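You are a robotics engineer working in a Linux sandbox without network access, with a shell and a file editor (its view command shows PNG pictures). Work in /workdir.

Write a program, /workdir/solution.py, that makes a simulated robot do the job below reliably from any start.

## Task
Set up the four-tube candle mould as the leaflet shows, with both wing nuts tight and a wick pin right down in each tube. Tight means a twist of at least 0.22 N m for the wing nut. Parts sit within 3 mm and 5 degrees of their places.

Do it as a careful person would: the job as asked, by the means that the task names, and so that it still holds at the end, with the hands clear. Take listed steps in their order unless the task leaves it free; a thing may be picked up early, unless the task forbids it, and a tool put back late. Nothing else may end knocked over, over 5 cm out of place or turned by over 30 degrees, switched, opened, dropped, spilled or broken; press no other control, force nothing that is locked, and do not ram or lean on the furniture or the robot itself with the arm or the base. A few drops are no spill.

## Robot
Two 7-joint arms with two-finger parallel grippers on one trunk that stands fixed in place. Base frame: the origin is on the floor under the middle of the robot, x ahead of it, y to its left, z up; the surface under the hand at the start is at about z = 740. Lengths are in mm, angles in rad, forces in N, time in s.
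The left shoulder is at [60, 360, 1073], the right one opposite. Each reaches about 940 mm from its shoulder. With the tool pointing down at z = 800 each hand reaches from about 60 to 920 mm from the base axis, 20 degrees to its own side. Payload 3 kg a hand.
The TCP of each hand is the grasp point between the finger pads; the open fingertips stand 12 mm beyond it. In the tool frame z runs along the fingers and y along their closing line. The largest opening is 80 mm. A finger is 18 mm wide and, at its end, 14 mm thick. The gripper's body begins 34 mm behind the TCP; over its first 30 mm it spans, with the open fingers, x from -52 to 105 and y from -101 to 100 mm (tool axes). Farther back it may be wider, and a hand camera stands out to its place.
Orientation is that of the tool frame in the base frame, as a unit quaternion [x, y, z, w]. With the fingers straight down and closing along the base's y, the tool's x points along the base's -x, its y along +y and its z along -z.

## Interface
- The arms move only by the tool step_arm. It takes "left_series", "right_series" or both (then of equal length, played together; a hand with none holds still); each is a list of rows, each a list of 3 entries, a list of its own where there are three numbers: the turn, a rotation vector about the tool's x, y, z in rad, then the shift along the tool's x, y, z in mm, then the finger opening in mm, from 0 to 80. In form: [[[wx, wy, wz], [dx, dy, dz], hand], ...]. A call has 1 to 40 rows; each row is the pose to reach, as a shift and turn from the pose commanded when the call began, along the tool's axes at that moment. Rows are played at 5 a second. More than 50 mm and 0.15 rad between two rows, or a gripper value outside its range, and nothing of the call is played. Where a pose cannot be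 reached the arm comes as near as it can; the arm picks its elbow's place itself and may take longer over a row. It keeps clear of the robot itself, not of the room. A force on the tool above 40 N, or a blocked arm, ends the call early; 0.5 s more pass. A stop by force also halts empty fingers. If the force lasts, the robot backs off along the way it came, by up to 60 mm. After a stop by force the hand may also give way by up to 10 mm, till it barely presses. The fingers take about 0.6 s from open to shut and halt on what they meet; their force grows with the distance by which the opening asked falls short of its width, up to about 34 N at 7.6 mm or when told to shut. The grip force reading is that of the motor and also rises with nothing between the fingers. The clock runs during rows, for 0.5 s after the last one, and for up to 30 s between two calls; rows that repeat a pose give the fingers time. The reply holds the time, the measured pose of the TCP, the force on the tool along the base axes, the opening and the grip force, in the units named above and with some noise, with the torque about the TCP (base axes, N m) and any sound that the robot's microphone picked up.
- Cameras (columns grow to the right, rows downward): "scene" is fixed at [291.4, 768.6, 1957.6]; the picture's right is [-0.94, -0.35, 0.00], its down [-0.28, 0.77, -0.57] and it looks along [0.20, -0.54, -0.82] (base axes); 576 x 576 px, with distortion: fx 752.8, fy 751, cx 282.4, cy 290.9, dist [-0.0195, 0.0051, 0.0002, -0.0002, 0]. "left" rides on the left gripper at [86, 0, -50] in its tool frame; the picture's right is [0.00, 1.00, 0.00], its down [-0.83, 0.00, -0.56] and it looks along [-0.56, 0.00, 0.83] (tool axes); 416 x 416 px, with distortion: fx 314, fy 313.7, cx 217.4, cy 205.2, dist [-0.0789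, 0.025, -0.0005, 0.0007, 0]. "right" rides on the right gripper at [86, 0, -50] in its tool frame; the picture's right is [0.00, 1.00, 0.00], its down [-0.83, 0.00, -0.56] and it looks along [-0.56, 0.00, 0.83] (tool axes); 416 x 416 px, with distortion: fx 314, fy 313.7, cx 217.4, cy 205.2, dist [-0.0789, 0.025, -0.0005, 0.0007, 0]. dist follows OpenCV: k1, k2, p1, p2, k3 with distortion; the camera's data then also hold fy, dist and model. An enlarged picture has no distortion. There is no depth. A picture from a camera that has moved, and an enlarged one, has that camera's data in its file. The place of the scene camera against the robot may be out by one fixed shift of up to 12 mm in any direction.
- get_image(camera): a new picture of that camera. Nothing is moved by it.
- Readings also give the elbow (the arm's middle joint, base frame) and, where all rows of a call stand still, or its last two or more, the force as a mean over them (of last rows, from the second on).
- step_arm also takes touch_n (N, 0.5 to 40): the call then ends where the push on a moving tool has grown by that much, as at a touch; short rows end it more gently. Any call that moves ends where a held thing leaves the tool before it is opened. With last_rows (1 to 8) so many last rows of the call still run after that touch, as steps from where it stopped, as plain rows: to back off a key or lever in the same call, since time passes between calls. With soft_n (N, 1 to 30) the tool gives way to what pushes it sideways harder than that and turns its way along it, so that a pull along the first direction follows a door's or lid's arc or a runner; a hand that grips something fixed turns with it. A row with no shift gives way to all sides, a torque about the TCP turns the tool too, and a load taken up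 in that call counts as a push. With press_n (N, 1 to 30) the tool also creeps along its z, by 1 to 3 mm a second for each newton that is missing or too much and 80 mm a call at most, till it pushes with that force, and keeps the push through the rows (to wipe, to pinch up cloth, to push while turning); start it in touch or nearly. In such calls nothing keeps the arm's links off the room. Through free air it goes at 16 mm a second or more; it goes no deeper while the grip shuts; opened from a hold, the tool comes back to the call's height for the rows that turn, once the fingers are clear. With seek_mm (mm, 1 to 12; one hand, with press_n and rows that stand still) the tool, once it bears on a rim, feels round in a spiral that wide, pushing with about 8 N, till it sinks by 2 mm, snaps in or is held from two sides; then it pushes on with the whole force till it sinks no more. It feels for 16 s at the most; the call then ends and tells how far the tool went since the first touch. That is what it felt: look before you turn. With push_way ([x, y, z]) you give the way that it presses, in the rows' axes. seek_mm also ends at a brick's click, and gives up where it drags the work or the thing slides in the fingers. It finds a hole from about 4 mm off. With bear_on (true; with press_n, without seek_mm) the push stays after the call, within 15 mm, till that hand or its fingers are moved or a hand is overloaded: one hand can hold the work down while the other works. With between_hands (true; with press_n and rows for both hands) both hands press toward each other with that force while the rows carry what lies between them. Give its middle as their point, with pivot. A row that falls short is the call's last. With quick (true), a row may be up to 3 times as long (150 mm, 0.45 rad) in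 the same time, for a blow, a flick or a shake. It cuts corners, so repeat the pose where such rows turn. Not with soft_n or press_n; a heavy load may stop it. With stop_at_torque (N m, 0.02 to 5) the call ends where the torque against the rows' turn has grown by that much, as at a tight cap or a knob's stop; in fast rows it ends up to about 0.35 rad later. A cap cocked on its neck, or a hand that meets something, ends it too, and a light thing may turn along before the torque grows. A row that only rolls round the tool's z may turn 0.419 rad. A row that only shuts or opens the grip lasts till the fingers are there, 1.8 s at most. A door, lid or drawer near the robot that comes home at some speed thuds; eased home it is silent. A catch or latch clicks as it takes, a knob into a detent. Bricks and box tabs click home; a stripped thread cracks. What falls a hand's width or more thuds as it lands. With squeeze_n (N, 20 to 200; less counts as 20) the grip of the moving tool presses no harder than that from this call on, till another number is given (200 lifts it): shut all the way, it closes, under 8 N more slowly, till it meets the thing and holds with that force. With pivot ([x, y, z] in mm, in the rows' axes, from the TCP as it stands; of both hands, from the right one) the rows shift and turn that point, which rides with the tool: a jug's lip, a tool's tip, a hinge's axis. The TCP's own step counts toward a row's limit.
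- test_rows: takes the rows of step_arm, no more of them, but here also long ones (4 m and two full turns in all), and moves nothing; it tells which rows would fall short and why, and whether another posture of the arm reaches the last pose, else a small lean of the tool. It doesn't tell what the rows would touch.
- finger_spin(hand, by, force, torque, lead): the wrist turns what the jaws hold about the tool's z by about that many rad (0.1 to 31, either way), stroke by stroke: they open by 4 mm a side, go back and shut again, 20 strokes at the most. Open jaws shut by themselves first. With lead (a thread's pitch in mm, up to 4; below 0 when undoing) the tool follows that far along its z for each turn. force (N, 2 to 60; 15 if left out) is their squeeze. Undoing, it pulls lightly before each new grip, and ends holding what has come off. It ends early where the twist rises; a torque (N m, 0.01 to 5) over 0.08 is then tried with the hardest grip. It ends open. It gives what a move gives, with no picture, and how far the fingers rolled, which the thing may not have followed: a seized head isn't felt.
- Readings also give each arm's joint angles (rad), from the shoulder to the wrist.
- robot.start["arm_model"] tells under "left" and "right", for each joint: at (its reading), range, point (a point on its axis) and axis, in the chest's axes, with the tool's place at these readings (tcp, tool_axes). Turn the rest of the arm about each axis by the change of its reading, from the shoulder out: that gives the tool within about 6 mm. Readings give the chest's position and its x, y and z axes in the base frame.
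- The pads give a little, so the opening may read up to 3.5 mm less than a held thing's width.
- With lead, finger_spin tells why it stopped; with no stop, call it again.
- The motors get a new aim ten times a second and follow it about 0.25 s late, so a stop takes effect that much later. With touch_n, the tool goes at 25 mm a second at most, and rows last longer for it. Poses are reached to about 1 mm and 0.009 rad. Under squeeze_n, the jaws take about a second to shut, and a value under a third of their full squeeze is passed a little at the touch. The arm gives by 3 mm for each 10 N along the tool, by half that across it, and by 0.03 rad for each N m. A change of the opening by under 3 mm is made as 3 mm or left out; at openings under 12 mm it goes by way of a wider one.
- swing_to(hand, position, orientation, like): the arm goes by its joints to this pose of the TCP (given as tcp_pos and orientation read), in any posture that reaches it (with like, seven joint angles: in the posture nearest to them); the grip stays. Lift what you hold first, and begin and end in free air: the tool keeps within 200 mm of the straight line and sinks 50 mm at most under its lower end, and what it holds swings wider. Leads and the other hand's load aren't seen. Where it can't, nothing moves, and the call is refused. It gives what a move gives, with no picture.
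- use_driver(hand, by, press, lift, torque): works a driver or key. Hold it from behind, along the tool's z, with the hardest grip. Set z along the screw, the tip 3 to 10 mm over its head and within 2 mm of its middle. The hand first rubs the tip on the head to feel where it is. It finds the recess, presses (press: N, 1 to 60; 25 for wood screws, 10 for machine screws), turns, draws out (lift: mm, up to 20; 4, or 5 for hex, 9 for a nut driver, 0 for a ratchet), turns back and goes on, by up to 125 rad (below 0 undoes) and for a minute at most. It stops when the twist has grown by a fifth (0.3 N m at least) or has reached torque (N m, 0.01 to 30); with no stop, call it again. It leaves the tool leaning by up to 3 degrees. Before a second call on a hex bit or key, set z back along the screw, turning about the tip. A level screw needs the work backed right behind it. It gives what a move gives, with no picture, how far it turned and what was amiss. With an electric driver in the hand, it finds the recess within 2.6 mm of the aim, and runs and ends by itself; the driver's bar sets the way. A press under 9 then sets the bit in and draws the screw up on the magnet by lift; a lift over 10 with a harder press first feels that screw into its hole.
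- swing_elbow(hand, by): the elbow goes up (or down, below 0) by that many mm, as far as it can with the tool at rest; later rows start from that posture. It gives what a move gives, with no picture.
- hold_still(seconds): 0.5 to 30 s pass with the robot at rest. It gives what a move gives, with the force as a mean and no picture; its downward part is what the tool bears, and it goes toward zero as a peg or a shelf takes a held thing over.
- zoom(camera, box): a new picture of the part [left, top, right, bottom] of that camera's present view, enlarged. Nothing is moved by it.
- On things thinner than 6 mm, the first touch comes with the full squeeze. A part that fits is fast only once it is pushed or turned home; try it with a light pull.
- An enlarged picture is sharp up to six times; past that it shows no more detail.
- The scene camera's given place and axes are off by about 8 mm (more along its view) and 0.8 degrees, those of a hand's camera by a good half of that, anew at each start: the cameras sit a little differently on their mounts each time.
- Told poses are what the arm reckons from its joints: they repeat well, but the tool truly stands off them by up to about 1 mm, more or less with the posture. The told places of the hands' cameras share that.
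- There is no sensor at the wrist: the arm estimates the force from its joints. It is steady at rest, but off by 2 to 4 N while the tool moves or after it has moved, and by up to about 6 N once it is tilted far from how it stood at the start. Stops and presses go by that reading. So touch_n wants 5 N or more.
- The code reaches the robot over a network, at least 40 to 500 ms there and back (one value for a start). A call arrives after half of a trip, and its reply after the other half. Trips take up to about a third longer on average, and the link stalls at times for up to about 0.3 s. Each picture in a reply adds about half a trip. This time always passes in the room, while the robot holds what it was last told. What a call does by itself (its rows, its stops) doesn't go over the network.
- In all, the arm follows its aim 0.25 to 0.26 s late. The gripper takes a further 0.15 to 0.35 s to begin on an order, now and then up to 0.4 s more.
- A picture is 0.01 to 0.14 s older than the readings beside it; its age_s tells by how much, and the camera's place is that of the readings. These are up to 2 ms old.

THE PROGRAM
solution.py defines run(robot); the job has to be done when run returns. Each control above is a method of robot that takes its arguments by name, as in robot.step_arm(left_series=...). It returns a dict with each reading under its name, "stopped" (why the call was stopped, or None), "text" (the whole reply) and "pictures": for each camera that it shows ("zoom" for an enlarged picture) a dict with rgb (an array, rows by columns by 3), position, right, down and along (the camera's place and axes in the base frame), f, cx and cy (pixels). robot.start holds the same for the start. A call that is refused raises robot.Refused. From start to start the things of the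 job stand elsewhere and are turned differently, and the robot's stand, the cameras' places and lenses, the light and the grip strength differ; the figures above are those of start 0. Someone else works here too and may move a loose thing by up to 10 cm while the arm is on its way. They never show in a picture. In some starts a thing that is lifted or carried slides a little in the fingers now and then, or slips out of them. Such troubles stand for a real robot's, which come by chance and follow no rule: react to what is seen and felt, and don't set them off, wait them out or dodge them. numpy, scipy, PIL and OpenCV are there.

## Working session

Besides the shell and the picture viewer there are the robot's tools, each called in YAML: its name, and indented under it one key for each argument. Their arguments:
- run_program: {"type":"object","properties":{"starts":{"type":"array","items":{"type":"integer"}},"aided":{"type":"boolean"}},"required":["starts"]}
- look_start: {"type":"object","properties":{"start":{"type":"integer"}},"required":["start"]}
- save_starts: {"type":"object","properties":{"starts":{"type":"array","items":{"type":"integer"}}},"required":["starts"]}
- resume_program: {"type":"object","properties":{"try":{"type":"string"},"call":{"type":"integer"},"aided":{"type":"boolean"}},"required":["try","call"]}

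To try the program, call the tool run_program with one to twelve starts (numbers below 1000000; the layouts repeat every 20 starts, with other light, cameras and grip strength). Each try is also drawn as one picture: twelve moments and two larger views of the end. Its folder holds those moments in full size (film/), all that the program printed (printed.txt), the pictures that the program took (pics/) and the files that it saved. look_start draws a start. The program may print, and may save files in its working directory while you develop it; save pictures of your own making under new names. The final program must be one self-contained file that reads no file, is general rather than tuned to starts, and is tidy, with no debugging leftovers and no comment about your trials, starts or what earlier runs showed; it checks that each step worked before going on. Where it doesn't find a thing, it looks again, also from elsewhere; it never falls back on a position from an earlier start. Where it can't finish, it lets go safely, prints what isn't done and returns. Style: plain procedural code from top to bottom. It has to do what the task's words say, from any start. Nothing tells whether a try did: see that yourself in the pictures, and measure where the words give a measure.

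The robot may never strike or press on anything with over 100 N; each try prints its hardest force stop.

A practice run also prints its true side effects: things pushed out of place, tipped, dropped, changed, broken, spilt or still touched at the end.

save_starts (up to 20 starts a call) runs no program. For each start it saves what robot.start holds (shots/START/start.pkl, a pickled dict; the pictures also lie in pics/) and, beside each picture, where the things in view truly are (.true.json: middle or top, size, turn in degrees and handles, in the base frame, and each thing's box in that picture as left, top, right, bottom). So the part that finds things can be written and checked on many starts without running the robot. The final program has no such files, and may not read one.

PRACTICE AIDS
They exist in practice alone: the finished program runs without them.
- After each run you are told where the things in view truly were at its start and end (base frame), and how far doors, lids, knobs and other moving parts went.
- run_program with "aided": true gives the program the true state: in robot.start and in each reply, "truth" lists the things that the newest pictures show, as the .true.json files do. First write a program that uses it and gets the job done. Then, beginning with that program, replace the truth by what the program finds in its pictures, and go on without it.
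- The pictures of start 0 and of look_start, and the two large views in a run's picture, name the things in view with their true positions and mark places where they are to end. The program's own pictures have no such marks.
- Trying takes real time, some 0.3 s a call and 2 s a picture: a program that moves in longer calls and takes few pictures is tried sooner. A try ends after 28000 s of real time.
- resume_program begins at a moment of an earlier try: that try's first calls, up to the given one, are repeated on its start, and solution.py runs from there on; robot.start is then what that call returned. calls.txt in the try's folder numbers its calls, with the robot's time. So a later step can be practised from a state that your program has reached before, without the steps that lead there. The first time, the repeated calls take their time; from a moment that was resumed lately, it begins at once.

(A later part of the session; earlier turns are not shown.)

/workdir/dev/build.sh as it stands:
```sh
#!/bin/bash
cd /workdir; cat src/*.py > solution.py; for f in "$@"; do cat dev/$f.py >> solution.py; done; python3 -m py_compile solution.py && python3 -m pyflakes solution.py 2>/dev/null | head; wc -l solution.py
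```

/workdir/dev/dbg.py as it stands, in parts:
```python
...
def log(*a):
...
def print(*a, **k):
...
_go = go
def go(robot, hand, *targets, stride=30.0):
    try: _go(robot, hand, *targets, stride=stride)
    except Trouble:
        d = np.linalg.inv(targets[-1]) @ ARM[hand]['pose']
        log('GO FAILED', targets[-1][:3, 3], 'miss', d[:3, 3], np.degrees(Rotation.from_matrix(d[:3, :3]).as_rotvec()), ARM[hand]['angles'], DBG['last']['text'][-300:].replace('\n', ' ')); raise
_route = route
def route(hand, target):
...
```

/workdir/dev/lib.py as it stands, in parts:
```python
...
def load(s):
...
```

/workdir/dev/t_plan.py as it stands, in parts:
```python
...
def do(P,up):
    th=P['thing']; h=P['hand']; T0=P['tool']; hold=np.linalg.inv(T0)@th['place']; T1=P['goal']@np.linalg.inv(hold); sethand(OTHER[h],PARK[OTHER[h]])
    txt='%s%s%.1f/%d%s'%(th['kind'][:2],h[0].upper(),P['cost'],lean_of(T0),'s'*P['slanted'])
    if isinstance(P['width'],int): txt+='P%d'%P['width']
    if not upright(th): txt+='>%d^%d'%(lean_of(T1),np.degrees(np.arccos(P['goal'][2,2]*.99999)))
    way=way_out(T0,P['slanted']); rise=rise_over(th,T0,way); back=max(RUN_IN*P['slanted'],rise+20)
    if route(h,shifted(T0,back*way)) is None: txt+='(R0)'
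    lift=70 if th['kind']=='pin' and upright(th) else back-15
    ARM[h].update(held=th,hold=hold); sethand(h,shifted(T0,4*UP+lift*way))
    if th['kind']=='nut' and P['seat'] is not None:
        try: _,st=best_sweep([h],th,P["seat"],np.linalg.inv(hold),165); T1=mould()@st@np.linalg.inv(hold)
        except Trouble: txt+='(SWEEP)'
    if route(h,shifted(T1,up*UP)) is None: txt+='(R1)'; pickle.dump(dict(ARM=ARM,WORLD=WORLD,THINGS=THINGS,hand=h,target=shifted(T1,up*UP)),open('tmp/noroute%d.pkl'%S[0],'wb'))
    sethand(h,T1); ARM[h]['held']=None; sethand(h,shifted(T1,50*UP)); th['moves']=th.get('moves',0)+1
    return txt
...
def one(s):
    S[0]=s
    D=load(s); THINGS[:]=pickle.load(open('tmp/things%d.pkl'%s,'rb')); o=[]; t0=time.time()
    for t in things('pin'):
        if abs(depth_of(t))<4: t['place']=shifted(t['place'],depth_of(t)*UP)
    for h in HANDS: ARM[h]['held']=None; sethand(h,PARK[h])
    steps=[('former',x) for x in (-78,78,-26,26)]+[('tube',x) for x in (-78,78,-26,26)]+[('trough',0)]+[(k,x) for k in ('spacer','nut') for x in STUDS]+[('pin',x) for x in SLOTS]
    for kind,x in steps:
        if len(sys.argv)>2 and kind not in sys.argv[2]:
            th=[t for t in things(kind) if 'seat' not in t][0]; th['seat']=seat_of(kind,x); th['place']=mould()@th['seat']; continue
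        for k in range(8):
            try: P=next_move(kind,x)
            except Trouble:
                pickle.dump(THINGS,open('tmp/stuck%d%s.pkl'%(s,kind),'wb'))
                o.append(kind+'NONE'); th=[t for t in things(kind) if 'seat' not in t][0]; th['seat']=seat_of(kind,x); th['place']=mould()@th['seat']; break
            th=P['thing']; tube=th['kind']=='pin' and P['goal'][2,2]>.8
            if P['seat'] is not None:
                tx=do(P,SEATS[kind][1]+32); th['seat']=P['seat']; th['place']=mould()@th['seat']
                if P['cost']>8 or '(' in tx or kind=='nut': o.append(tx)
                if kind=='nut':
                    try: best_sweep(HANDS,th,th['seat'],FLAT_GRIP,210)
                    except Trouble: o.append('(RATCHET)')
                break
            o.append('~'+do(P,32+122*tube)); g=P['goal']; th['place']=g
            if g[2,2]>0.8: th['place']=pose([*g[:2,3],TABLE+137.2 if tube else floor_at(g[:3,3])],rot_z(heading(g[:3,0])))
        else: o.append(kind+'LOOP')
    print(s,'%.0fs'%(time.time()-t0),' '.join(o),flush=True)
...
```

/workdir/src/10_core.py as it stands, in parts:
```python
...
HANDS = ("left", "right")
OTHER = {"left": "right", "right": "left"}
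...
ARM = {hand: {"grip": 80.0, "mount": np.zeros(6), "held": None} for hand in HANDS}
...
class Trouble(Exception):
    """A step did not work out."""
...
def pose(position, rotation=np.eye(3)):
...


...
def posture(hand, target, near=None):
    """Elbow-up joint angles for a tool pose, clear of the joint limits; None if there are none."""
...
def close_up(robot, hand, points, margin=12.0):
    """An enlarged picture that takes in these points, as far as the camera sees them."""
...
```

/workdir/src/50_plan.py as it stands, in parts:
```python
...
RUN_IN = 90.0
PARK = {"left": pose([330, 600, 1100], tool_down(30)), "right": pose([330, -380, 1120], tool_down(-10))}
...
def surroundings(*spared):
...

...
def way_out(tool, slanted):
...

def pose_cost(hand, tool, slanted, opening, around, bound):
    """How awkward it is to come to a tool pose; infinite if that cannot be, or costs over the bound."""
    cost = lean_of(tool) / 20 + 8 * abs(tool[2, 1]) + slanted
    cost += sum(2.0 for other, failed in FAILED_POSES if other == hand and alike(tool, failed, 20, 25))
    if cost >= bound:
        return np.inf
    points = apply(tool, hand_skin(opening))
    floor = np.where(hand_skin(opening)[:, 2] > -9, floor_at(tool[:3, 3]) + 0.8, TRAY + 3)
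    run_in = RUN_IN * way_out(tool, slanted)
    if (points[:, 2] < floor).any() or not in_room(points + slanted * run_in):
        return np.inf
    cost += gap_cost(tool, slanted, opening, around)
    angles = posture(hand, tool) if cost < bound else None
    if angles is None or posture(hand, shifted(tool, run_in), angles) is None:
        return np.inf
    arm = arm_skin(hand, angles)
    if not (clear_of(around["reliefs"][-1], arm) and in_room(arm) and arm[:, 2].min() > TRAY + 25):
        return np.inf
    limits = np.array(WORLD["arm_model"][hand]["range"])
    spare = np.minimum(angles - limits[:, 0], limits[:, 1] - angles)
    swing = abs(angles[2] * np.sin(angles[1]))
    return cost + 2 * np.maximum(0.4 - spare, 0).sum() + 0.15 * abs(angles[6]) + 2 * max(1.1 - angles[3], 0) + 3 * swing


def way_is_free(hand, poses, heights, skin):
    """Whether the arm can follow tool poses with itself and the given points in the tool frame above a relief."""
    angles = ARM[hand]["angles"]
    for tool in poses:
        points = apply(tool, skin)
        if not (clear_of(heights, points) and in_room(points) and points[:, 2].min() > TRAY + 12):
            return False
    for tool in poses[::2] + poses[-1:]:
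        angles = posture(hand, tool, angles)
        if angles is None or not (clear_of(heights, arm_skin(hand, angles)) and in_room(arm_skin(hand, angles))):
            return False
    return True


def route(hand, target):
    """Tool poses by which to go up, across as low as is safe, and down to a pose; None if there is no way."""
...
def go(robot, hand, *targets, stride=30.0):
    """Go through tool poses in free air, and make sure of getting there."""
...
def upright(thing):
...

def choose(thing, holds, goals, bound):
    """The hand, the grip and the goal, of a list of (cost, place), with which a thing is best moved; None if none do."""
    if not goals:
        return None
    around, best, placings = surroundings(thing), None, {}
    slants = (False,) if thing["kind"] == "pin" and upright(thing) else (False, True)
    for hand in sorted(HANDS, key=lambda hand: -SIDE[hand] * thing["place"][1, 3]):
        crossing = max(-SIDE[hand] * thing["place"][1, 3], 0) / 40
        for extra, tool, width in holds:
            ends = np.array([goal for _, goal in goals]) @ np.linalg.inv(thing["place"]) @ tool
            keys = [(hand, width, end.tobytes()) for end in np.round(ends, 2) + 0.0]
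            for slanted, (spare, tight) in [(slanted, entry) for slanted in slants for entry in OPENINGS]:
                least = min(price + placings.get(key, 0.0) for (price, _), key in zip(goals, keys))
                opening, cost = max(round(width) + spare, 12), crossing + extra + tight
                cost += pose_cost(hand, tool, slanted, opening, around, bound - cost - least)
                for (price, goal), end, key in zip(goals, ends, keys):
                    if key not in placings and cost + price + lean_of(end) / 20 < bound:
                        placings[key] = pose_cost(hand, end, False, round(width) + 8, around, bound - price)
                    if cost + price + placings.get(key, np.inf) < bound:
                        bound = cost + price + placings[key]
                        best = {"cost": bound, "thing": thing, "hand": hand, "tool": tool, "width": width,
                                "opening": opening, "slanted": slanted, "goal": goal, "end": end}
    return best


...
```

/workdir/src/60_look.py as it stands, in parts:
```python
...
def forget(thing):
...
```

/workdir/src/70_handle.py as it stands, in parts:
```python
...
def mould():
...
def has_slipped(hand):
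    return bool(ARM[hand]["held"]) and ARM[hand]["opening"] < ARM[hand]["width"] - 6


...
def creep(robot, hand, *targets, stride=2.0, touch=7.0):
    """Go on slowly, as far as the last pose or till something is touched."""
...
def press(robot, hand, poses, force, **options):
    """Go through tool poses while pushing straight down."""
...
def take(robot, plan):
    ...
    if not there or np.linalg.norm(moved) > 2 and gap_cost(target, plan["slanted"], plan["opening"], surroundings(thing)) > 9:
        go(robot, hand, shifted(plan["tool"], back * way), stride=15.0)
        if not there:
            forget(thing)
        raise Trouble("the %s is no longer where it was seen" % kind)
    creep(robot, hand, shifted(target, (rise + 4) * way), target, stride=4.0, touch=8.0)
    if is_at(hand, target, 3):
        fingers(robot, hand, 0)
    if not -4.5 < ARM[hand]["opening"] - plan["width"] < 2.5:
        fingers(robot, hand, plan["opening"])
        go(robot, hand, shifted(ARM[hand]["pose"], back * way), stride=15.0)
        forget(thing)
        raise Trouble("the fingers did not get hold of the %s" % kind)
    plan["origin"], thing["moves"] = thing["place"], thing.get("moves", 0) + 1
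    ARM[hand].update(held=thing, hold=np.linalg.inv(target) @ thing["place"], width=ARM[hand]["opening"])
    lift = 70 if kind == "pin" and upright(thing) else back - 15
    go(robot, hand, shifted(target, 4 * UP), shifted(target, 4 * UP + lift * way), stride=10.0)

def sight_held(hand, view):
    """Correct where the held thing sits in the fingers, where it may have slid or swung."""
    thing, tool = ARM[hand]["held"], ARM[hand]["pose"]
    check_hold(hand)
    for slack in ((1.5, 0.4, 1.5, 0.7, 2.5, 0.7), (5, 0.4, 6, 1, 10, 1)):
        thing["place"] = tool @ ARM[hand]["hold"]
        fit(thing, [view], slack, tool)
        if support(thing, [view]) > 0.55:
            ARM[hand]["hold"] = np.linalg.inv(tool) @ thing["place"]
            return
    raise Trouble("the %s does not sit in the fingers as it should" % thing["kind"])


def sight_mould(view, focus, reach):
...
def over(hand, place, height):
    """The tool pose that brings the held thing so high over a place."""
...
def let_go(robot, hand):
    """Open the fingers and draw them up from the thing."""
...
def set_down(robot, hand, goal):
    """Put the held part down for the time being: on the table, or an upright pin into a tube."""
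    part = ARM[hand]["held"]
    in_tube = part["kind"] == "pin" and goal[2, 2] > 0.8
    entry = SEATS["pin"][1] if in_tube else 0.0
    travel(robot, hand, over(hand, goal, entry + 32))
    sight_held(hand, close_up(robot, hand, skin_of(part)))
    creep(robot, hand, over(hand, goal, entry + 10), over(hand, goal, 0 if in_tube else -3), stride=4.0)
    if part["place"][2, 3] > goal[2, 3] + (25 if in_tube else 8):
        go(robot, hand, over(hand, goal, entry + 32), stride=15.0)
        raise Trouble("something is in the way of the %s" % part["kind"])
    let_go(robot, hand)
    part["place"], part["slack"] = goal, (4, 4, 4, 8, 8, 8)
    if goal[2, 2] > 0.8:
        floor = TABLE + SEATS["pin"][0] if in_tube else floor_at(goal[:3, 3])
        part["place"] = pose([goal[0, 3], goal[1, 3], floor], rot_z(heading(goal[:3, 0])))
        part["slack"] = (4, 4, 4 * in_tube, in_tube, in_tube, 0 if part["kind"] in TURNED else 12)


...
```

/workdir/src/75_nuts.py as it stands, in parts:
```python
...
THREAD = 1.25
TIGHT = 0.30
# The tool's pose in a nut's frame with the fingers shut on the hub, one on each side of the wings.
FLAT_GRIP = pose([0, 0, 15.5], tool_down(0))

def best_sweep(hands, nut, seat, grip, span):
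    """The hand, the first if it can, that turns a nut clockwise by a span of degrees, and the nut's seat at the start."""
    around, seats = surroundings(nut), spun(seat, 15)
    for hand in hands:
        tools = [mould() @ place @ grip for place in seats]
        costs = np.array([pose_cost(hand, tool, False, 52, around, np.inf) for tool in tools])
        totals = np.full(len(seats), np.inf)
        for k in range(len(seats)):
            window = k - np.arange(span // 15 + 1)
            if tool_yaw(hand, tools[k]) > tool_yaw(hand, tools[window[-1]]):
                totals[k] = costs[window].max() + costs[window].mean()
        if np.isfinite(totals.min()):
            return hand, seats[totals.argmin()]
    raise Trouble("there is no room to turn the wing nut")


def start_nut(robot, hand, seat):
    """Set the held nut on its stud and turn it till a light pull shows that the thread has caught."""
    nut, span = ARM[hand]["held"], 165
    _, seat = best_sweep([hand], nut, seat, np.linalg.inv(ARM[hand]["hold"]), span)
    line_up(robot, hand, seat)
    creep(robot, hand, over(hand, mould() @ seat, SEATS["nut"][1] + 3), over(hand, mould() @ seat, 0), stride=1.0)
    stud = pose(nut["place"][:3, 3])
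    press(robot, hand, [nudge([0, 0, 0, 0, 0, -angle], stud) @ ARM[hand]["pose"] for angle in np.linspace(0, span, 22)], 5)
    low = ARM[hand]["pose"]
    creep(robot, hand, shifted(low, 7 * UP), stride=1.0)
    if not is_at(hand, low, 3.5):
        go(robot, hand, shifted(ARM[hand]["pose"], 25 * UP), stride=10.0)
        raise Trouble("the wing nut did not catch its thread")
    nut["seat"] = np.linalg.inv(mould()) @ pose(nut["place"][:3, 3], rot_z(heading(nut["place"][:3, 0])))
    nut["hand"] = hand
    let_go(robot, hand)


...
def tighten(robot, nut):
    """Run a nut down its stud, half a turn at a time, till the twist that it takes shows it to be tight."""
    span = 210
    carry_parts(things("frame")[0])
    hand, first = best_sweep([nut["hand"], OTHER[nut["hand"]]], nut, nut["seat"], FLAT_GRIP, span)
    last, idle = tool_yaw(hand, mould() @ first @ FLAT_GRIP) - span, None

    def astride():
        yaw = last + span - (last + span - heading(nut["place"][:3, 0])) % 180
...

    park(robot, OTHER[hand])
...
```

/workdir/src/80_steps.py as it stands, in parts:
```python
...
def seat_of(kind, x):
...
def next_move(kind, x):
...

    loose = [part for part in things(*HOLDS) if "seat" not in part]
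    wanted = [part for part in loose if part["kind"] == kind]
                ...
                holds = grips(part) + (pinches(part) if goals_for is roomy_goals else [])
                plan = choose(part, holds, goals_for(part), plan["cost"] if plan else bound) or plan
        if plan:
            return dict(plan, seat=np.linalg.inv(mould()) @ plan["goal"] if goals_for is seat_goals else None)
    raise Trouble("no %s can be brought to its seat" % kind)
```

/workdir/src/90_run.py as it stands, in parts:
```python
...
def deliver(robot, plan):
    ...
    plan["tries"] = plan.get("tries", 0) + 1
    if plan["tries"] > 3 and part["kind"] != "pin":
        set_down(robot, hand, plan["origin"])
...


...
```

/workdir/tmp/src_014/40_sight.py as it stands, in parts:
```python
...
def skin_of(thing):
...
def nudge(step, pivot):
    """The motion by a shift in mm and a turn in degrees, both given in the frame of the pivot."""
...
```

```bash
cd /workdir; export OMP_NUM_THREADS=1 OPENBLAS_NUM_THREADS=1; python3 - <<'E'
import re
def sub(f,a,b,n=1):
    s=open(f).read(); assert s.count(a)>=1,(f,a); open(f,'w').write(s.replace(a,b) if n==0 else s.replace(a,b,n))
f='src/50_plan.py'
sub(f,'def pose_cost(hand, tool, slanted, opening, around, bound):','def pose_cost(hand, tool, slanted, opening, around, bound, headroom=RUN_IN):')
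sub(f,'''    run_in = RUN_IN * way_out(tool, slanted)
''','''    run_in = (RUN_IN if slanted else headroom) * way_out(tool, slanted)
''')
sub(f,'''    swing = abs(angles[2] * np.sin(angles[1]))
    return cost + 2 * np.maximum(0.4 - spare, 0).sum() + 0.15 * abs(angles[6]) + 2 * max(1.1 - angles[3], 0) + 3 * swing
''','''    straight = 2 * max(1.1 - angles[3], 0) + 8 * max(0.3 - abs(angles[5]), 0)
    swing = abs(angles[2] * np.sin(angles[1]))
    return cost + 2 * np.maximum(0.4 - spare, 0).sum() + 0.15 * abs(angles[6]) + straight + 3 * swing
''')
sub(f,'''def choose(thing, holds, goals, bound):
    """The hand, the grip and the goal, of a list of (cost, place), with which a thing is best moved; None if none do."""
    if not goals:
        return None
    around, best, placings = surroundings(thing), None, {}
    slants = (False,) if thing["kind"] == "pin" and upright(thing) else (False, True)
''','''def choose(thing, holds, goals, bound, serves):
    """The hand, the grip and the goal, of a list of (cost, place), with which a thing is best moved; None if none do.

    serves tells whether a hand with a grip, given in the thing's frame, can do what has to follow.
    """
    if not goals:
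        return None
    around, best, placings = surroundings(thing), None, {}
    slants = (False,) if thing["kind"] == "pin" and upright(thing) else (False, True)
    rooms = [RUN_IN + 80 * (thing["kind"] == "pin" and place[2, 2] > 0.8) for place in (thing["place"], goals[0][1])]
''')
sub(f,'''            ends = np.array([goal for _, goal in goals]) @ np.linalg.inv(thing["place"]) @ tool
''','''            grip = np.linalg.inv(thing["place"]) @ tool
            ends = np.array([goal for _, goal in goals]) @ grip
''')
sub(f,'around, bound - cost - least)','around, bound - cost - least, rooms[0])')
sub(f,'around, bound - price)\n','around, bound - price, rooms[1])\n')
sub(f,'''                    if cost + price + placings.get(key, np.inf) < bound:
                        bound''','''                    if cost + price + placings.get(key, np.inf) < bound and not serves(hand, grip):
                        placings.update(dict.fromkeys(keys, np.inf))
                    if cost + price + placings.get(key, np.inf) < bound:
                        bound''')
f='src/75_nuts.py'
sub(f,'''TIGHT = 0.30
''','''TIGHT = 0.30
FIRST_TURN = 165
''')
sub(f,'''    """The hand, the first if it can, that turns a nut clockwise by a span of degrees, and the nut's seat at the start."""''','''    """The first hand that can turn a nut clockwise by a span of degrees, and the nut's seat at the start; or None."""''')
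sub(f,'''    raise Trouble("there is no room to turn the wing nut")
''','''    return None, None
''')
sub(f,'''    nut, span = ARM[hand]["held"], 165
    _, seat = best_sweep([hand], nut, seat, np.linalg.inv(ARM[hand]["hold"]), span)
''','''    nut = ARM[hand]["held"]
    _, seat = best_sweep([hand], nut, seat, np.linalg.inv(ARM[hand]["hold"]), FIRST_TURN)
    if seat is None:
        raise Trouble("there is no room to start the wing nut")
''')
sub(f,'''    stud = pose(nut["place"][:3, 3])
    press(robot, hand, [nudge([0, 0, 0, 0, 0, -angle], stud) @ ARM[hand]["pose"] for angle in np.linspace(0, span, 22)], 5)
''','''    turns = [nudge([0, 0, 0, 0, 0, -angle], pose(nut["place"][:3, 3])) for angle in np.linspace(0, FIRST_TURN, 22)]
    press(robot, hand, [each @ ARM[hand]["pose"] for each in turns], 5)
''')
sub(f,'''FLAT_GRIP, span)
    last''','''FLAT_GRIP, span)
    if hand is None:
        raise Trouble("there is no room to tighten the wing nut")
    last''')
f='src/80_steps.py'
sub(f,'''    loose = [part''','''    def serves(hand, grip):
        starts_nut = kind == "nut" and goals_for is seat_goals
        return not starts_nut or best_sweep([hand], part, seat_of(kind, x), grip, FIRST_TURN + 15)[0]

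    loose = [part''')
sub(f,'plan["cost"] if plan else bound)','plan["cost"] if plan else bound, serves)')
f='src/70_handle.py'
sub(f,'''ARM[hand]["opening"] < ARM[hand]["width"] - 6''','''ARM[hand]["opening"] < max(ARM[hand]["width"] - 6, 0.4 * ARM[hand]["width"])''')
sub(f,'''    if not -4.5 < ARM[hand]["opening"] - plan["width"] < 2.5:''','''    if not max(plan["width"] - 4.5, 0.6) < ARM[hand]["opening"] < plan["width"] + 2.5:''')
f='dev/t_plan.py'
sub(f,'''        try: _,st=best_sweep([h],th,P["seat"],np.linalg.inv(hold),165); T1=mould()@st@np.linalg.inv(hold)
        except Trouble: txt+='(SWEEP)'
''','''        _,st=best_sweep([h],th,P["seat"],np.linalg.inv(hold),165)
        if st is None: txt+='(SWEEP)'
        else: T1=mould()@st@np.linalg.inv(hold)
''')
sub(f,'''                    try: best_sweep(HANDS,th,th['seat'],FLAT_GRIP,210)
                    except Trouble: o.append('(RATCHET)')
''','''                    hh=best_sweep([P['hand'],OTHER[P['hand']]],th,th['seat'],FLAT_GRIP,210)[0]
                    if hh!=P['hand']: o.append('(RATCHET %s)'%hh)
''')
E
python3 -c "
import pickle;D=pickle.load(open('tmp/cal0.pkl','rb'));print(D['start']['arm_model']['right']['range'])"
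(time python3 dev/t_plan.py "list(range(20))" > tmp/plan_all.txt 2>&1) 2>&1 | grep real; sort -n tmp/plan_all.txt
```

```text
[[-2.86234, 2.86234], [-1.72788, 1.72788], [-2.86234, 2.86234], [0.10472, 3.03687], [-2.86234, 2.86234], [-0.57596, 3.12414], [-3.64774, 2.07694]]
Still running in the background as job /tmp/bash_jobs.1000/44ad1ced33b0 (pid 3762).
```

```bash
cd /workdir; python3 - <<'E'
def sub(f,a,b,n=1):
    s=open(f).read(); assert s.count(a)>=1,(f,a); open(f,'w').write(s.replace(a,b) if n==0 else s.replace(a,b,n))
f='src/70_handle.py'
sub(f,'''    """Correct where the held thing sits in the fingers, where it may have slid or swung."""''','''    """Correct where the held thing sits in the fingers, where it may have slid or swung, and tell whether it shows."""''')
sub(f,'''(5, 0.4, 6, 1, 10, 1)):''','''(5, 0.4, 6, 1, 10, 1), (6, 1, 6, 5, 18, 6)):''')
sub(f,'''            return
    raise Trouble("the %s does not sit in the fingers as it should" % thing["kind"])
''','''            return True
    thing["place"] = tool @ ARM[hand]["hold"]
    return False
''')
sub(f,'''        sight_held(hand, view)
''','''        if not sight_held(hand, view):
            raise Trouble("the %s does not sit in the fingers as it should" % part["kind"])
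''')
sub(f,'''    sight_held(hand, close_up(robot, hand, skin_of(part)))
    creep(robot, hand, over(hand, goal, entry + 10), over(hand, goal, 0 if in_tube else -3), stride=4.0)
    if part["place"][2, 3] > goal[2, 3] + (25 if in_tube else 8):
        go(robot, hand, over(hand, goal, entry + 32), stride=15.0)
        raise Trouble("something is in the way of the %s" % part["kind"])
    let_go(robot, hand)
''','''    known = sight_held(hand, close_up(robot, hand, skin_of(part)))
    if in_tube and not known:
        raise Trouble("the pin does not sit in the fingers as it should")
    creep(robot, hand, over(hand, goal, entry + 10), over(hand, goal, 0 if in_tube else -3), stride=4.0)
    if known and part["place"][2, 3] > goal[2, 3] + (25 if in_tube else 8):
        go(robot, hand, over(hand, goal, entry + 32), stride=15.0)
        raise Trouble("something is in the way of the %s" % part["kind"])
    let_go(robot, hand)
    if not known:
        forget(part)
        raise Trouble("the %s was put down unseen" % part["kind"])
''')
f='src/90_run.py'
sub(f,'''and part["kind"] != "pin":''','''and (part["kind"] != "pin" or plan["origin"][2, 2] < 0.8):''')
f='src/80_steps.py'
sub(f,'''    raise Trouble("no %s can be brought''','''    for part in wanted:
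        forget(part)
    raise Trouble("no %s can be brought''')
E
sleep 500; sort -n tmp/plan_all.txt
```

```text
0 68s spR8.3/20s nuR2.2/12 nuR3.1/5 ~piR6.5/6>80^0
1 95s nuR3.7/12s ~nuR11.1/12sP13>24^89 ~nuR10.9/16>48^24 nuL4.4/0 ~piR11.3/16>89^0
2 103s nuR3.3/12 nuR4.5/20 ~piR11.0/0P37>8^89 ~piR6.6/38>52^0
3 113s spR10.3/20s ~nuR13.1/0P14>12^89 nuR4.0/12 ~nuR11.6/37>27^24 nuR1.4/12 ~piR7.5/0P3>2^89 ~piR8.3/42>48^0
4 102s nuR3.0/12 ~nuR8.2/3>0^89 ~nuR12.2/37>27^24 nuR0.3/0
5 109s ~nuR11.3/23P37>25^89 nuR4.6/20 ~nuR10.8/23>47^18 nuR1.9/12
6 107s nuR3.0/12 ~nuR7.4/5>0^89 ~nuR10.7/16>49^24 nuR0.8/6 ~piR8.0/45>47^0
7 54s nuR2.6/12 nuR3.6/12 ~piR7.5/2>89^0
8 68s nuR3.0/12 nuR4.6/20(R1) ~piR6.5/7>80^0
9 195s ~foL7.1/23P40 ~spR7.9/20s nuR2.2/0 nuR3.0/6 ~piR7.6/0P4>4^89 ~piR8.7/23>65^0
10 91s nuR4.0/12 nuR4.6/20 ~piR10.8/12P37>13^89 ~piR8.2/31>58^0
11 125s spR9.0/6 nuR3.6/12 ~nuR8.7/12P40>13^89 ~nuR11.2/16>48^24 nuL4.4/0 ~piR7.4/3>89^0
12 178s ~spR2.6/12 nuR5.2/6 ~nuR10.5/17>51^18 nuL4.3/0 ~piR15.1/23P39>23^87 ~piR6.2/14>73^0
13 68s spR8.8/6s spR9.3/6 nuR2.6/0 nuR3.2/6 ~piR16.0/2>89^0
14 65s spR9.2/20s nuR3.1/12 nuR4.0/12 ~piR6.7/14>73^0
15 169s ~spR4.8/0P18 ~nuR10.7/44>27^18 nuR1.2/6 ~nuL19.6/41>27^18(R0)(R1) nuR1.8/12 ~piR12.4/0P3>2^89 ~piR12.0/16s>73^0
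16 58s trR12.3/0 nuR3.0/12 nuR4.3/12
17 71s nuR3.3/12 nuR4.0/12 ~piR9.6/12P38>11^89 ~piR8.0/37>52^0
18 68s foL11.8/6 nuR2.3/12 nuR3.4/12
```

```bash
cd /workdir; export OMP_NUM_THREADS=1 OPENBLAS_NUM_THREADS=1; for s in 8 15; do python3 dev/why_route.py tmp/noroute$s.pkl | awk 'NR==1 || NR%3==0'; done; tail -1 tmp/plan_all.txt
```

```text
right start [ 428.65 -283.6   790.03] lean 21 yaw -90 [-0.   -0.36 -0.93] target [477.7  155.73 951.73] lean 21 yaw 154 [-0.32  0.16 -0.93] [ 1.33  0.42 -0.92  2.7  -0.01  0.34  2.02]
0 810 ......ccccccccccccccccccccc........
0 870 ......cccccccccccccc....c......kkk
0 930 ...............................kkk
0 990 ...............................kkk
0 1050 ...............................kkk
0 1110 ...............................kkk
0 1170 ...............................kkk
1 810 .......cccccccccccccccccccccccc.........
1 870 ...................cccc.............kkk
1 930 ....................cc..............kkk
1 990 ....................................kkk
1 1050 ....................................kkk
1 1110 ....................................kkk
1 1170 ....................................kkk
left start [ 326.79 -341.91  784.54] lean 41 yaw -189 [ 0.65 -0.1  -0.75] target [ 367.62 -261.69  795.64] lean 27 yaw -120 [-0.22 -0.4  -0.89] [ 1.42  0.96 -0.17  1.44 -0.94  0.67 -1.21]
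0 805 cccccccccccccccccccc
0 865 cccccccccccccccccccc
0 925 cccccccccccccccccccc
0 985 cccccccccccccccccccc
0 1045 cccccccccccccccccccc
0 1105 cccccccccccccccccccc
0 1165 cccccccccccccccccccc
1 805 ccccccccccccccc..cccccccccccccccccc....ccc
1 865 ccccccccccccccc.....cccccccccccccc.....ccc
1 925 ccccccccccccccc........................ccc
1 985 ccccccccccccccc........................ccc
1 1045 ccccccccccccccc........................ccc
1 1105 ccccccccccccccc........................ccc
1 1165 ccccccccccccccc........................ccc
19 183s ~spR8.8/12sP18 nuR3.6/6s ~nuR8.8/12P12>11^89 ~nuR11.0/23>47^18 nuR0.6/6 ~piR9.6/0P4>1^89 ~piR8.1/32>58^0
```

```bash
cd /workdir; export OMP_NUM_THREADS=1 OPENBLAS_NUM_THREADS=1; python3 - <<'E'
def sub(f,a,b,n=1):
    s=open(f).read(); assert s.count(a)>=1,(f,a); open(f,'w').write(s.replace(a,b) if n==0 else s.replace(a,b,n))
f='src/50_plan.py'
sub(f,'''    if cost >= bound:
        return np.inf
''','''    if cost >= bound or np.linalg.norm((tool - PARK[OTHER[hand]])[:2, 3]) < 250:
        return np.inf
''')
sub(f,'''        angles = posture(hand, tool, angles)
        if angles is None or not''','''        angles = posture(hand, tool, angles)
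        angles = posture(hand, tool) if angles is None else angles
        if angles is None or not''')
s=open('dev/dbg.py').read()
s=s.replace('''    try: _go(robot, hand, *targets, stride=stride)
''','''    try:
        _go(robot, hand, *targets, stride=stride)
        q = posture(hand, ARM[hand]['pose'])
        if q is None or np.abs(q - ARM[hand]['angles']).max() > 0.5: log('   posture', hand, ARM[hand]['pose'][:3, 3], ARM[hand]['angles'], q)
''')
open('dev/dbg.py','w').write(s)
E
python3 dev/t_plan.py "[8,15]" spacer,nut; dev/build.sh dbg
```

```text
8 29s nuR3.0/12 nuR4.6/20
15 144s ~spR4.8/0P18 ~nuR10.7/44>27^18 nuR1.2/6 ~nuR8.7/13>10^89 ~nuR11.7/37>27^24 nuR1.3/12
1768 solution.py
```

run_program:
  starts: [1,3,5,9,16,18]

```text
start 1: the program ran to its end; ended at 519 s after 212 calls; force stops 0; side effects: none; picture: runs/017_start1/film.png
truly, at the start (base frame, mm): mould frame middle [603.0, 121.0, 821.0], turned 32.0 degrees; tip former middle [425.0, 425.0, 759.0], turned -88.0 degrees; mould tube middle [565.0, 405.0, 799.0], turned -137.0 degrees; wick pin middle [500.0, -305.0, 826.0], turned -89.0 degrees; tip former middle [427.0, 299.0, 759.0], turned -109.0 degrees; mould tube middle [569.0, 345.0, 799.0], turned -88.0 degrees; wick pin middle [552.0, -305.0, 826.0], turned -89.0 degrees; tip former middle [496.0, 483.0, 759.0], turned 69.0 degrees; mould tube middle [635.0, 433.0, 799.0], turned -88.0 degrees; wick pin middle [604.0, -303.0, 826.0], turned -89.0 degrees; tip former middle [723.0, 425.0, 755.0], turned -159.0 degrees; mould tube middle [639.0, 348.0, 799.0], turned -88.0 degrees; wick pin middle [697.0, -309.0, 767.0], turned -8.0 degrees; pouring trough middle [556.0, -159.0, 756.0], turned 1.0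 degrees; spacer middle [578.0, -218.0, 752.0], turned 127.0 degrees; spacer middle [625.0, -223.0, 752.0], turned 111.0 degrees
truly, at the end (base frame, mm): mould frame middle [603.0, 121.0, 821.0], turned 32.0 degrees; tip former middle [670.0, 163.0, 761.0], turned 154.0 degrees; mould tube middle [625.0, 135.0, 819.0], turned -133.0 degrees; wick pin middle [500.0, -305.0, 826.0], turned -89.0 degrees; tip former middle [538.0, 79.0, 761.0], turned -107.0 degrees; mould tube middle [581.0, 107.0, 819.0], turned -41.0 degrees; wick pin middle [552.0, -305.0, 826.0], turned -89.0 degrees; tip former middle [625.0, 135.0, 761.0], turned 72.0 degrees; mould tube middle [670.0, 163.0, 819.0], turned 154.0 degrees; wick pin middle [604.0, -303.0, 826.0], turned -89.0 degrees; tip former middle [581.0, 107.0, 761.0], turned -22.0 degrees; mould tube middle [538.0, 80.0, 819.0], turned -84.0 degrees; wick pin middle [697.0, -309.0, 767.0], turned -8.0 degrees; pouring trough middle [604.0, 122.0, 881.0], turned 32.0 degrees; spacer middle [612.0, -124.0, 752.0], turned 163.0 degrees; spacer middle [497.0, 54.0, 886.0], turned 128.0 degrees
Setback: the right hand did not get through (out of reach)
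Setback: the right hand did not get through (out of reach)
Setback: the right hand did not get through (out of reach)
Setback: the right hand did not get through (out of reach)
Setback: the right hand did not get through (out of reach)
Setback: the right hand did not get through (out of reach)
Setback: the right hand did not get through (out of reach)
Setback: the right hand did not get through (out of reach)
Setback: the right hand did not get through (out of reach)
Setback: the right hand did not get through (out of reach)
Setback: the right hand did not get through (out of reach)
Setback: the right hand did not get through (out of reach)
Setback: the right hand did not get through (out of reach)
Setback: the right hand did not get through (out of reach)
Stopped: too many setbacks with the spacer
The right hand stays where it is: the right hand did not get through (out of reach)
Not done: spacer at +125 mm, nut at -125 mm, nut at +125 mm, pin at -78 mm, pin at -26 mm, pin at +26 mm, pin at +78 mm

start 3: the program ran to its end; ended at 1239 s after 543 calls; force stops 0; side effects: none; picture: runs/017_start3/film.png
truly, at the start (base frame, mm): mould frame middle [556.0, -10.0, 821.0], turned -79.0 degrees; tip former middle [397.0, 321.0, 759.0], turned -90.0 degrees; mould tube middle [554.0, 296.0, 799.0], turned -76.0 degrees; wick pin middle [446.0, -403.0, 826.0], turned -90.0 degrees; tip former middle [411.0, 213.0, 759.0], turned -60.0 degrees; mould tube middle [538.0, 237.0, 799.0], turned -90.0 degrees; wick pin middle [498.0, -404.0, 826.0], turned -90.0 degrees; tip former middle [479.0, 352.0, 759.0], turned 93.0 degrees; mould tube middle [610.0, 340.0, 799.0], turned 83.0 degrees; wick pin middle [550.0, -403.0, 826.0], turned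 -90.0 degrees; tip former middle [686.0, 220.0, 755.0], turned -43.0 degrees; mould tube middle [608.0, 237.0, 799.0], turned -90.0 degrees; wick pin middle [704.0, -371.0, 751.0], turned 134.0 degrees; pouring trough middle [503.0, -257.0, 756.0], turned 0.0 degrees; spacer middle [533.0, -351.0, 752.0], turned -93.0 degrees; spacer middle [556.0, -308.0, 752.0], turned -4.0 degrees
truly, at the end (base frame, mm): mould frame middle [556.0, -10.0, 821.0], turned -79.0 degrees; tip former middle [551.0, 16.0, 761.0], turned -139.0 degrees; mould tube middle [561.0, -35.0, 819.0], turned -155.0 degrees; wick pin middle [542.0, 67.0, 831.0], turned 11.0 degrees; tip former middle [570.0, -86.0, 761.0], turned 27.0 degrees; mould tube middle [551.0, 16.0, 819.0], turned -124.0 degrees; wick pin middle [551.0, 15.0, 831.0], turned 11.0 degrees; tip former middle [561.0, -36.0, 761.0], turned 43.0 degrees; mould tube middle [571.0, -87.0, 819.0], turned -147.0 degrees; wick pin middle [560.0, -36.0, 831.0], turned 11.0 degrees; tip former middle [542.0, 67.0, 761.0], turned -18.0 degrees; mould tube middle [542.0, 67.0, 819.0], turned -123.0 degrees; wick pin middle [570.0, -87.0, 831.0], turned 11.0 degrees; pouring trough middle [556.0, -10.0, 880.0], turned 101.0 degrees; spacer middle [532.0, 113.0, 885.0], turned 80.0 degrees; spacer middle [578.0, -133.0, 885.0], turned 170.0 degrees
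Setback: the fingers did not get hold of the nut
The mould is set up.

start 5: the program ran to its end; ended at 1379 s after 572 calls; force stops 0; side effects: none; picture: runs/017_start5/film.png
truly, at the start (base frame, mm): mould frame middle [516.0, 41.0, 821.0], turned -94.0 degrees; tip former middle [343.0, 375.0, 759.0], turned -90.0 degrees; mould tube middle [490.0, 347.0, 799.0], turned -55.0 degrees; wick pin middle [391.0, -354.0, 826.0], turned -92.0 degrees; tip former middle [323.0, 294.0, 759.0], turned -137.0 degrees; mould tube middle [483.0, 290.0, 799.0], turned -90.0 degrees; wick pin middle [443.0, -357.0, 826.0], turned -92.0 degrees; tip former middle [621.0, 267.0, 755.0], turned 88.0 degrees; mould tube middle [618.0, 376.0, 795.0], turned -7.0 degrees; wick pin middle [494.0, -357.0, 826.0], turned -92.0 degrees; tip former middle [424.0, 270.0, 759.0], turned 27.0 degrees; mould tube middle [553.0, 290.0, 799.0], turned -90.0 degrees; wick pin middle [547.0, -361.0, 826.0], turned -92.0 degrees; pouring trough middle [454.0, -210.0, 756.0], turned -2.0 degrees; spacer middle [470.0, -274.0, 752.0], turned 4.0 degrees; spacer middle [561.0, -268.0, 752.0], turned 75.0 degrees
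truly, at the end (base frame, mm): mould frame middle [516.0, 41.0, 821.0], turned -94.0 degrees; tip former middle [510.0, -37.0, 761.0], turned -50.0 degrees; mould tube middle [514.0, 15.0, 819.0], turned -164.0 degrees; wick pin middle [522.0, 120.0, 832.0], turned -4.0 degrees; tip former middle [514.0, 15.0, 761.0], turned 174.0 degrees; mould tube middle [518.0, 68.0, 819.0], turned -139.0 degrees; wick pin middle [518.0, 68.0, 832.0], turned -5.0 degrees; tip former middle [522.0, 119.0, 761.0], turned 99.0 degrees; mould tube middle [511.0, -37.0, 819.0], turned 48.0 degrees; wick pin middle [514.0, 15.0, 832.0], turned -4.0 degrees; tip former middle [518.0, 67.0, 761.0], turned 159.0 degrees; mould tube middle [522.0, 119.0, 819.0], turned -139.0 degrees; wick pin middle [511.0, -37.0, 832.0], turned -4.0 degrees; pouring trough middle [517.0, 41.0, 880.0], turned 86.0 degrees; spacer middle [525.0, 166.0, 886.0], turned -148.0 degrees; spacer middle [507.0, -83.0, 886.0], turned -77.0 degrees
Setback: no free way for the right hand
Setback: no free way for the right hand
Setback: no free way for the right hand
Setback: the nut is no longer where it was seen
Setback: the pin does not sit right
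Setback: the pin does not sit right
The mould is set up.

start 9: the program ran to its end; ended at 1360 s after 564 calls; force stops 0; side effects: none; picture: runs/017_start9/film.png
truly, at the start (base frame, mm): mould frame middle [601.0, -2.0, 821.0], turned 162.0 degrees; tip former middle [441.0, 388.0, 759.0], turned -90.0 degrees; mould tube middle [581.0, 388.0, 799.0], turned -90.0 degrees; wick pin middle [506.0, -360.0, 826.0], turned -90.0 degrees; tip former middle [421.0, 322.0, 759.0], turned 140.0 degrees; mould tube middle [580.0, 303.0, 799.0], turned -90.0 degrees; wick pin middle [557.0, -360.0, 826.0], turned -90.0 degrees; tip former middle [527.0, 388.0, 759.0], turned -180.0 degrees; mould tube middle [673.0, 406.0, 799.0], turned -81.0 degrees; wick pin middle [608.0, -358.0, 826.0], turned -90.0 degrees; tip former middle [508.0, 303.0, 759.0], turned -90.0 degrees; mould tube middle [670.0, 325.0, 799.0], turned 95.0 degrees; wick pin middle [741.0, -295.0, 753.0], turned 93.0 degrees; pouring trough middle [563.0, -213.0, 756.0], turned 0.0 degrees; spacer middle [598.0, -313.0, 752.0], turned -104.0 degrees; spacer middle [668.0, -289.0, 752.0], turned -91.0 degrees
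truly, at the end (base frame, mm): mould frame middle [602.0, -2.0, 821.0], turned 162.0 degrees; tip former middle [676.0, -26.0, 761.0], turned 116.0 degrees; mould tube middle [676.0, -26.0, 819.0], turned 101.0 degrees; wick pin middle [577.0, 7.0, 832.0], turned -108.0 degrees; tip former middle [527.0, 22.0, 761.0], turned 76.0 degrees; mould tube middle [576.0, 6.0, 819.0], turned -139.0 degrees; wick pin middle [625.0, -10.0, 832.0], turned -109.0 degrees; tip former middle [576.0, 6.0, 761.0], turned -4.0 degrees; mould tube middle [626.0, -10.0, 819.0], turned -113.0 degrees; wick pin middle [527.0, 23.0, 832.0], turned -108.0 degrees; tip former middle [626.0, -10.0, 761.0], turned -168.0 degrees; mould tube middle [527.0, 23.0, 819.0], turned 62.0 degrees; wick pin middle [676.0, -26.0, 832.0], turned -108.0 degrees; pouring trough middle [602.0, -2.0, 881.0], turned -18.0 degrees; spacer middle [483.0, 37.0, 886.0], turned 139.0 degrees; spacer middle [721.0, -41.0, 886.0], turned 147.0 degrees
Setback: the spacer does not sit right
Setback: no free way for the right hand
Setback: no free way for the right hand
The mould is set up.

start 16: the program ran to its end; ended at 993 s after 486 calls; force stops 0; side effects: none; picture: runs/017_start16/film.png
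truly, at the start (base frame, mm): mould frame middle [480.0, -83.0, 821.0], turned -2.0 degrees; tip former middle [393.0, 375.0, 759.0], turned -90.0 degrees; mould tube middle [524.0, 348.0, 799.0], turned 75.0 degrees; wick pin middle [446.0, -353.0, 826.0], turned -90.0 degrees; tip former middle [467.0, 243.0, 759.0], turned 30.0 degrees; mould tube middle [533.0, 290.0, 799.0], turned -90.0 degrees; wick pin middle [498.0, -354.0, 826.0], turned -90.0 degrees; tip former middle [672.0, 377.0, 755.0], turned -89.0 degrees; mould tube middle [626.0, 435.0, 799.0], turned 145.0 degrees; wick pin middle [550.0, -353.0, 826.0], turned -90.0 degrees; tip former middle [465.0, 317.0, 759.0], turned 22.0 degrees; mould tube middle [678.0, 298.0, 795.0], turned 56.0 degrees; wick pin middle [602.0, -354.0, 826.0], turned -90.0 degrees; pouring trough middle [503.0, -207.0, 756.0], turned 0.0 degrees; spacer middle [553.0, -283.0, 752.0], turned -90.0 degrees; spacer middle [608.0, -283.0, 752.0], turned -90.0 degrees
truly, at the end (base frame, mm): mould frame middle [480.0, -83.0, 821.0], turned -2.0 degrees; tip former middle [403.0, -81.0, 761.0], turned -136.0 degrees; mould tube middle [454.0, -82.0, 819.0], turned 43.0 degrees; wick pin middle [402.0, -81.0, 832.0], turned -92.0 degrees; tip former middle [558.0, -86.0, 761.0], turned -16.0 degrees; mould tube middle [506.0, -84.0, 819.0], turned -77.0 degrees; wick pin middle [455.0, -83.0, 832.0], turned -92.0 degrees; tip former middle [506.0, -84.0, 761.0], turned -30.0 degrees; mould tube middle [402.0, -81.0, 819.0], turned 98.0 degrees; tip former middle [454.0, -82.0, 761.0], turned -108.0 degrees; mould tube middle [559.0, -86.0, 819.0], turned -96.0 degrees; pouring trough middle [481.0, -83.0, 881.0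], turned 178.0 degrees; spacer middle [356.0, -80.0, 886.0], turned -1.0 degrees; spacer middle [606.0, -87.0, 886.0], turned 43.0 degrees; wing nut middle [355.0, -80.0, 906.0], turned 27.0 degrees; pin block middle [523.0, -353.0, 766.0], turned -90.0 degrees
The mould is set up.

start 18: the program ran to its end; ended at 1021 s after 489 calls; force stops 0; side effects: none; picture: runs/017_start18/film.png
truly, at the start (base frame, mm): mould frame middle [535.0, 25.0, 821.0], turned 164.0 degrees; tip former middle [376.0, 418.0, 759.0], turned -86.0 degrees; mould tube middle [516.0, 427.0, 799.0], turned -86.0 degrees; wick pin middle [446.0, -303.0, 826.0], turned -90.0 degrees; tip former middle [537.0, 288.0, 759.0], turned -153.0 degrees; mould tube middle [521.0, 343.0, 799.0], turned -86.0 degrees; wick pin middle [498.0, -304.0, 826.0], turned -90.0 degrees; tip former middle [444.0, 423.0, 759.0], turned -86.0 degrees; mould tube middle [674.0, 466.0, 795.0], turned 24.0 degrees; wick pin middle [550.0, -304.0, 826.0], turned -90.0 degrees; tip former middle [612.0, 332.0, 759.0], turned -157.0 degrees; mould tube middle [594.0, 389.0, 799.0], turned 9.0 degrees; wick pin middle [602.0, -304.0, 826.0], turned -90.0 degrees; pouring trough middle [503.0, -157.0, 756.0], turned 0.0 degrees; spacer middle [553.0, -233.0, 752.0], turned -90.0 degrees; spacer middle [625.0, -236.0, 752.0], turned -49.0 degrees
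truly, at the end (base frame, mm): mould frame middle [535.0, 24.0, 821.0], turned 164.0 degrees; tip former middle [610.0, 3.0, 761.0], turned 106.0 degrees; mould tube middle [511.0, 32.0, 819.0], turned -148.0 degrees; wick pin middle [446.0, -303.0, 826.0], turned -90.0 degrees; tip former middle [510.0, 32.0, 761.0], turned 161.0 degrees; mould tube middle [610.0, 2.0, 819.0], turned 108.0 degrees; wick pin middle [498.0, -304.0, 826.0], turned -90.0 degrees; tip former middle [461.0, 46.0, 761.0], turned 124.0 degrees; mould tube middle [561.0, 18.0, 819.0], turned -22.0 degrees; wick pin middle [610.0, 3.0, 832.0], turned -106.0 degrees; tip former middle [561.0, 18.0, 761.0], turned -115.0 degrees; mould tube middle [461.0, 46.0, 819.0], turned -22.0 degrees; wick pin middle [561.0, 17.0, 832.0], turned -106.0 degrees; pouring trough middle [536.0, 24.0, 881.0], turned -16.0 degrees; spacer middle [415.0, 59.0, 886.0], turned -48.0 degrees; spacer middle [655.0, -10.0, 886.0], turned -94.0 degrees
Setback: no free way for the right hand
Setback: no free way for the right hand
Setback: no free way for the right hand
Setback: no free way for the right hand
Setback: no free way for the right hand
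Setback: no free way for the right hand
Setback: no free way for the right hand
Setback: no free way for the right hand
Setback: no free way for the right hand
Setback: no free way for the right hand
Setback: no free way for the right hand
Setback: no free way for the right hand
Setback: no free way for the right hand
Setback: no free way for the right hand
Stopped: too many setbacks with the pin
The right hand stays where it is: no free way for the right hand
Not done: pin at +26 mm, pin at +78 mm
```

```bash
cd /workdir; grep -n -m3 -B6 "GO FAILED" runs/017_start1/log.txt | cut -c1-520 | head -24; echo; grep -h "posture" runs/017_start*/log.txt | wc -l; grep -h "posture" runs/017_start1/log.txt | cut -c1-200 | head -12; grep -h REAL runs/017_start*/log.txt
```

```text
131-[163 416] CHECKPOINT spacer 125
132-[163 416] TAKE spacer right cost 6.3 lean 21 yaw 240  open 32 [ 578.95 -217.91  761.14] to seat
133-[167 435]   fit#60 spacer  [-0.62 -0.19  0.37] [0. 0. 0.] sup 0.92 at [ 578.56 -217.7   744.37]
134-[168 439] step_arm r {'touch_n': 8.0} pos [ 578.8 -217.5  761. ] F [ 1.4 -0.7  1.5] M [0.14 0.1  0.21] open 32.2 | 
135-[170 442]    posture right [ 578.  -219.   784.7] [-0.17  0.66  0.51  1.99 -0.68  0.98 -3.4 ] [ 1.24  0.92 -0.94  2.    0.62  0.95  2.04]
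136-[170 442]   width 16.2
137:[171 446] GO FAILED [709.6  187.7  952.63] miss [ 246.54 -204.62  -40.84] [ 40.72  -0.31 106.2 ] [-0.56  1.33  1.52  1.81 -1.52  1.79 -3.64]  approached as far as the arm can: row 10 (row 10: joint 7 at its end (1 is at the shoulder); short by 14.0 mm and 0.087 rad) right joints allow a turn about the tool's z of: [5.76, 0.0] chest position: [0.2, -0.3, 1073.1] chest axes: [[1.0, -0.0001, 0.0], [0.0001, 1.0, 0.0001], [0.0, -0.0001, 1.0]]
138-[171 446] PRINT Setback: the right hand did not get through (out of reach)
139-[172 448] hold_still r {'seconds': 1.5} pos [ 611.5 -115.4  902.4] F [1.7 0.1 0.6] M [-0.01  0.12  0.07] open 16.2 | 
140:[173 449] GO FAILED [709.6  187.7  952.63] miss [ 243.02 -205.21  -51.06] [ 41.    -0.04 106.59] [-0.56  1.35  1.56  1.8  -1.53  1.83 -3.64] ut of reach, approached as far as the arm can: row 1 (row 1: joint 7 at its end (1 is at the shoulder); short by 9.0 mm and 0.0 rad) right joints allow a turn about the tool's z of: [5.76, 0.0] chest position: [0.1, -0.2, 1073.1] chest axes: [[1.0, 0.0, 0.0], [0.0, 1.0, 0.0001], [0.0, -0.0001, 1.0]]
141-[173 449] PRINT Setback: the right hand did not get through (out of reach)
142-[174 451] hold_still r {'seconds': 1.5} pos [ 611.6 -116.7  913.3] F [1.8 0.6 0.5] M [-0.02  0.18  0.05] open 16.2 | 
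143:[175 453] GO FAILED [709.6  187.7  952.63] miss [ 242.96 -205.35  -51.14] [ 41.03  -0.17 106.56] [-0.56  1.35  1.56  1.8  -1.53  1.83 -3.64] nd out of reach, approached as far as the arm can: row 2 (row 2: joint 7 at its end (1 is at the shoulder); short by 20.0 mm and 0.122 rad) right joints allow a turn about the tool's z of: [5.76, 0.0] chest position: [0.1, -0.1, 1073.1] chest axes: [[1.0, 0.0, 0.0], [0.0, 1.0, 0.0], [0.0, 0.0, 1.0]]

282
[170 442]    posture right [ 578.  -219.   784.7] [-0.17  0.66  0.51  1.99 -0.68  0.98 -3.4 ] [ 1.24  0.92 -0.94  2.    0.62  0.95  2.04]
[211 516]    posture right [ 612.1 -123.6  913.9] [-0.58  1.4   1.59  1.8  -1.56  1.87 -3.61] [ 0.96  0.48 -0.52  1.91 -0.14  0.95  2.04]
[212 519] REAL 750 s, cpu 111 s
[486 992] REAL 1955 s, cpu 139 s
[489 1021] REAL 1924 s, cpu 147 s
[543 1238] REAL 2333 s, cpu 205 s
[572 1379] REAL 2524 s, cpu 367 s
[564 1360] REAL 2370 s, cpu 313 s
```

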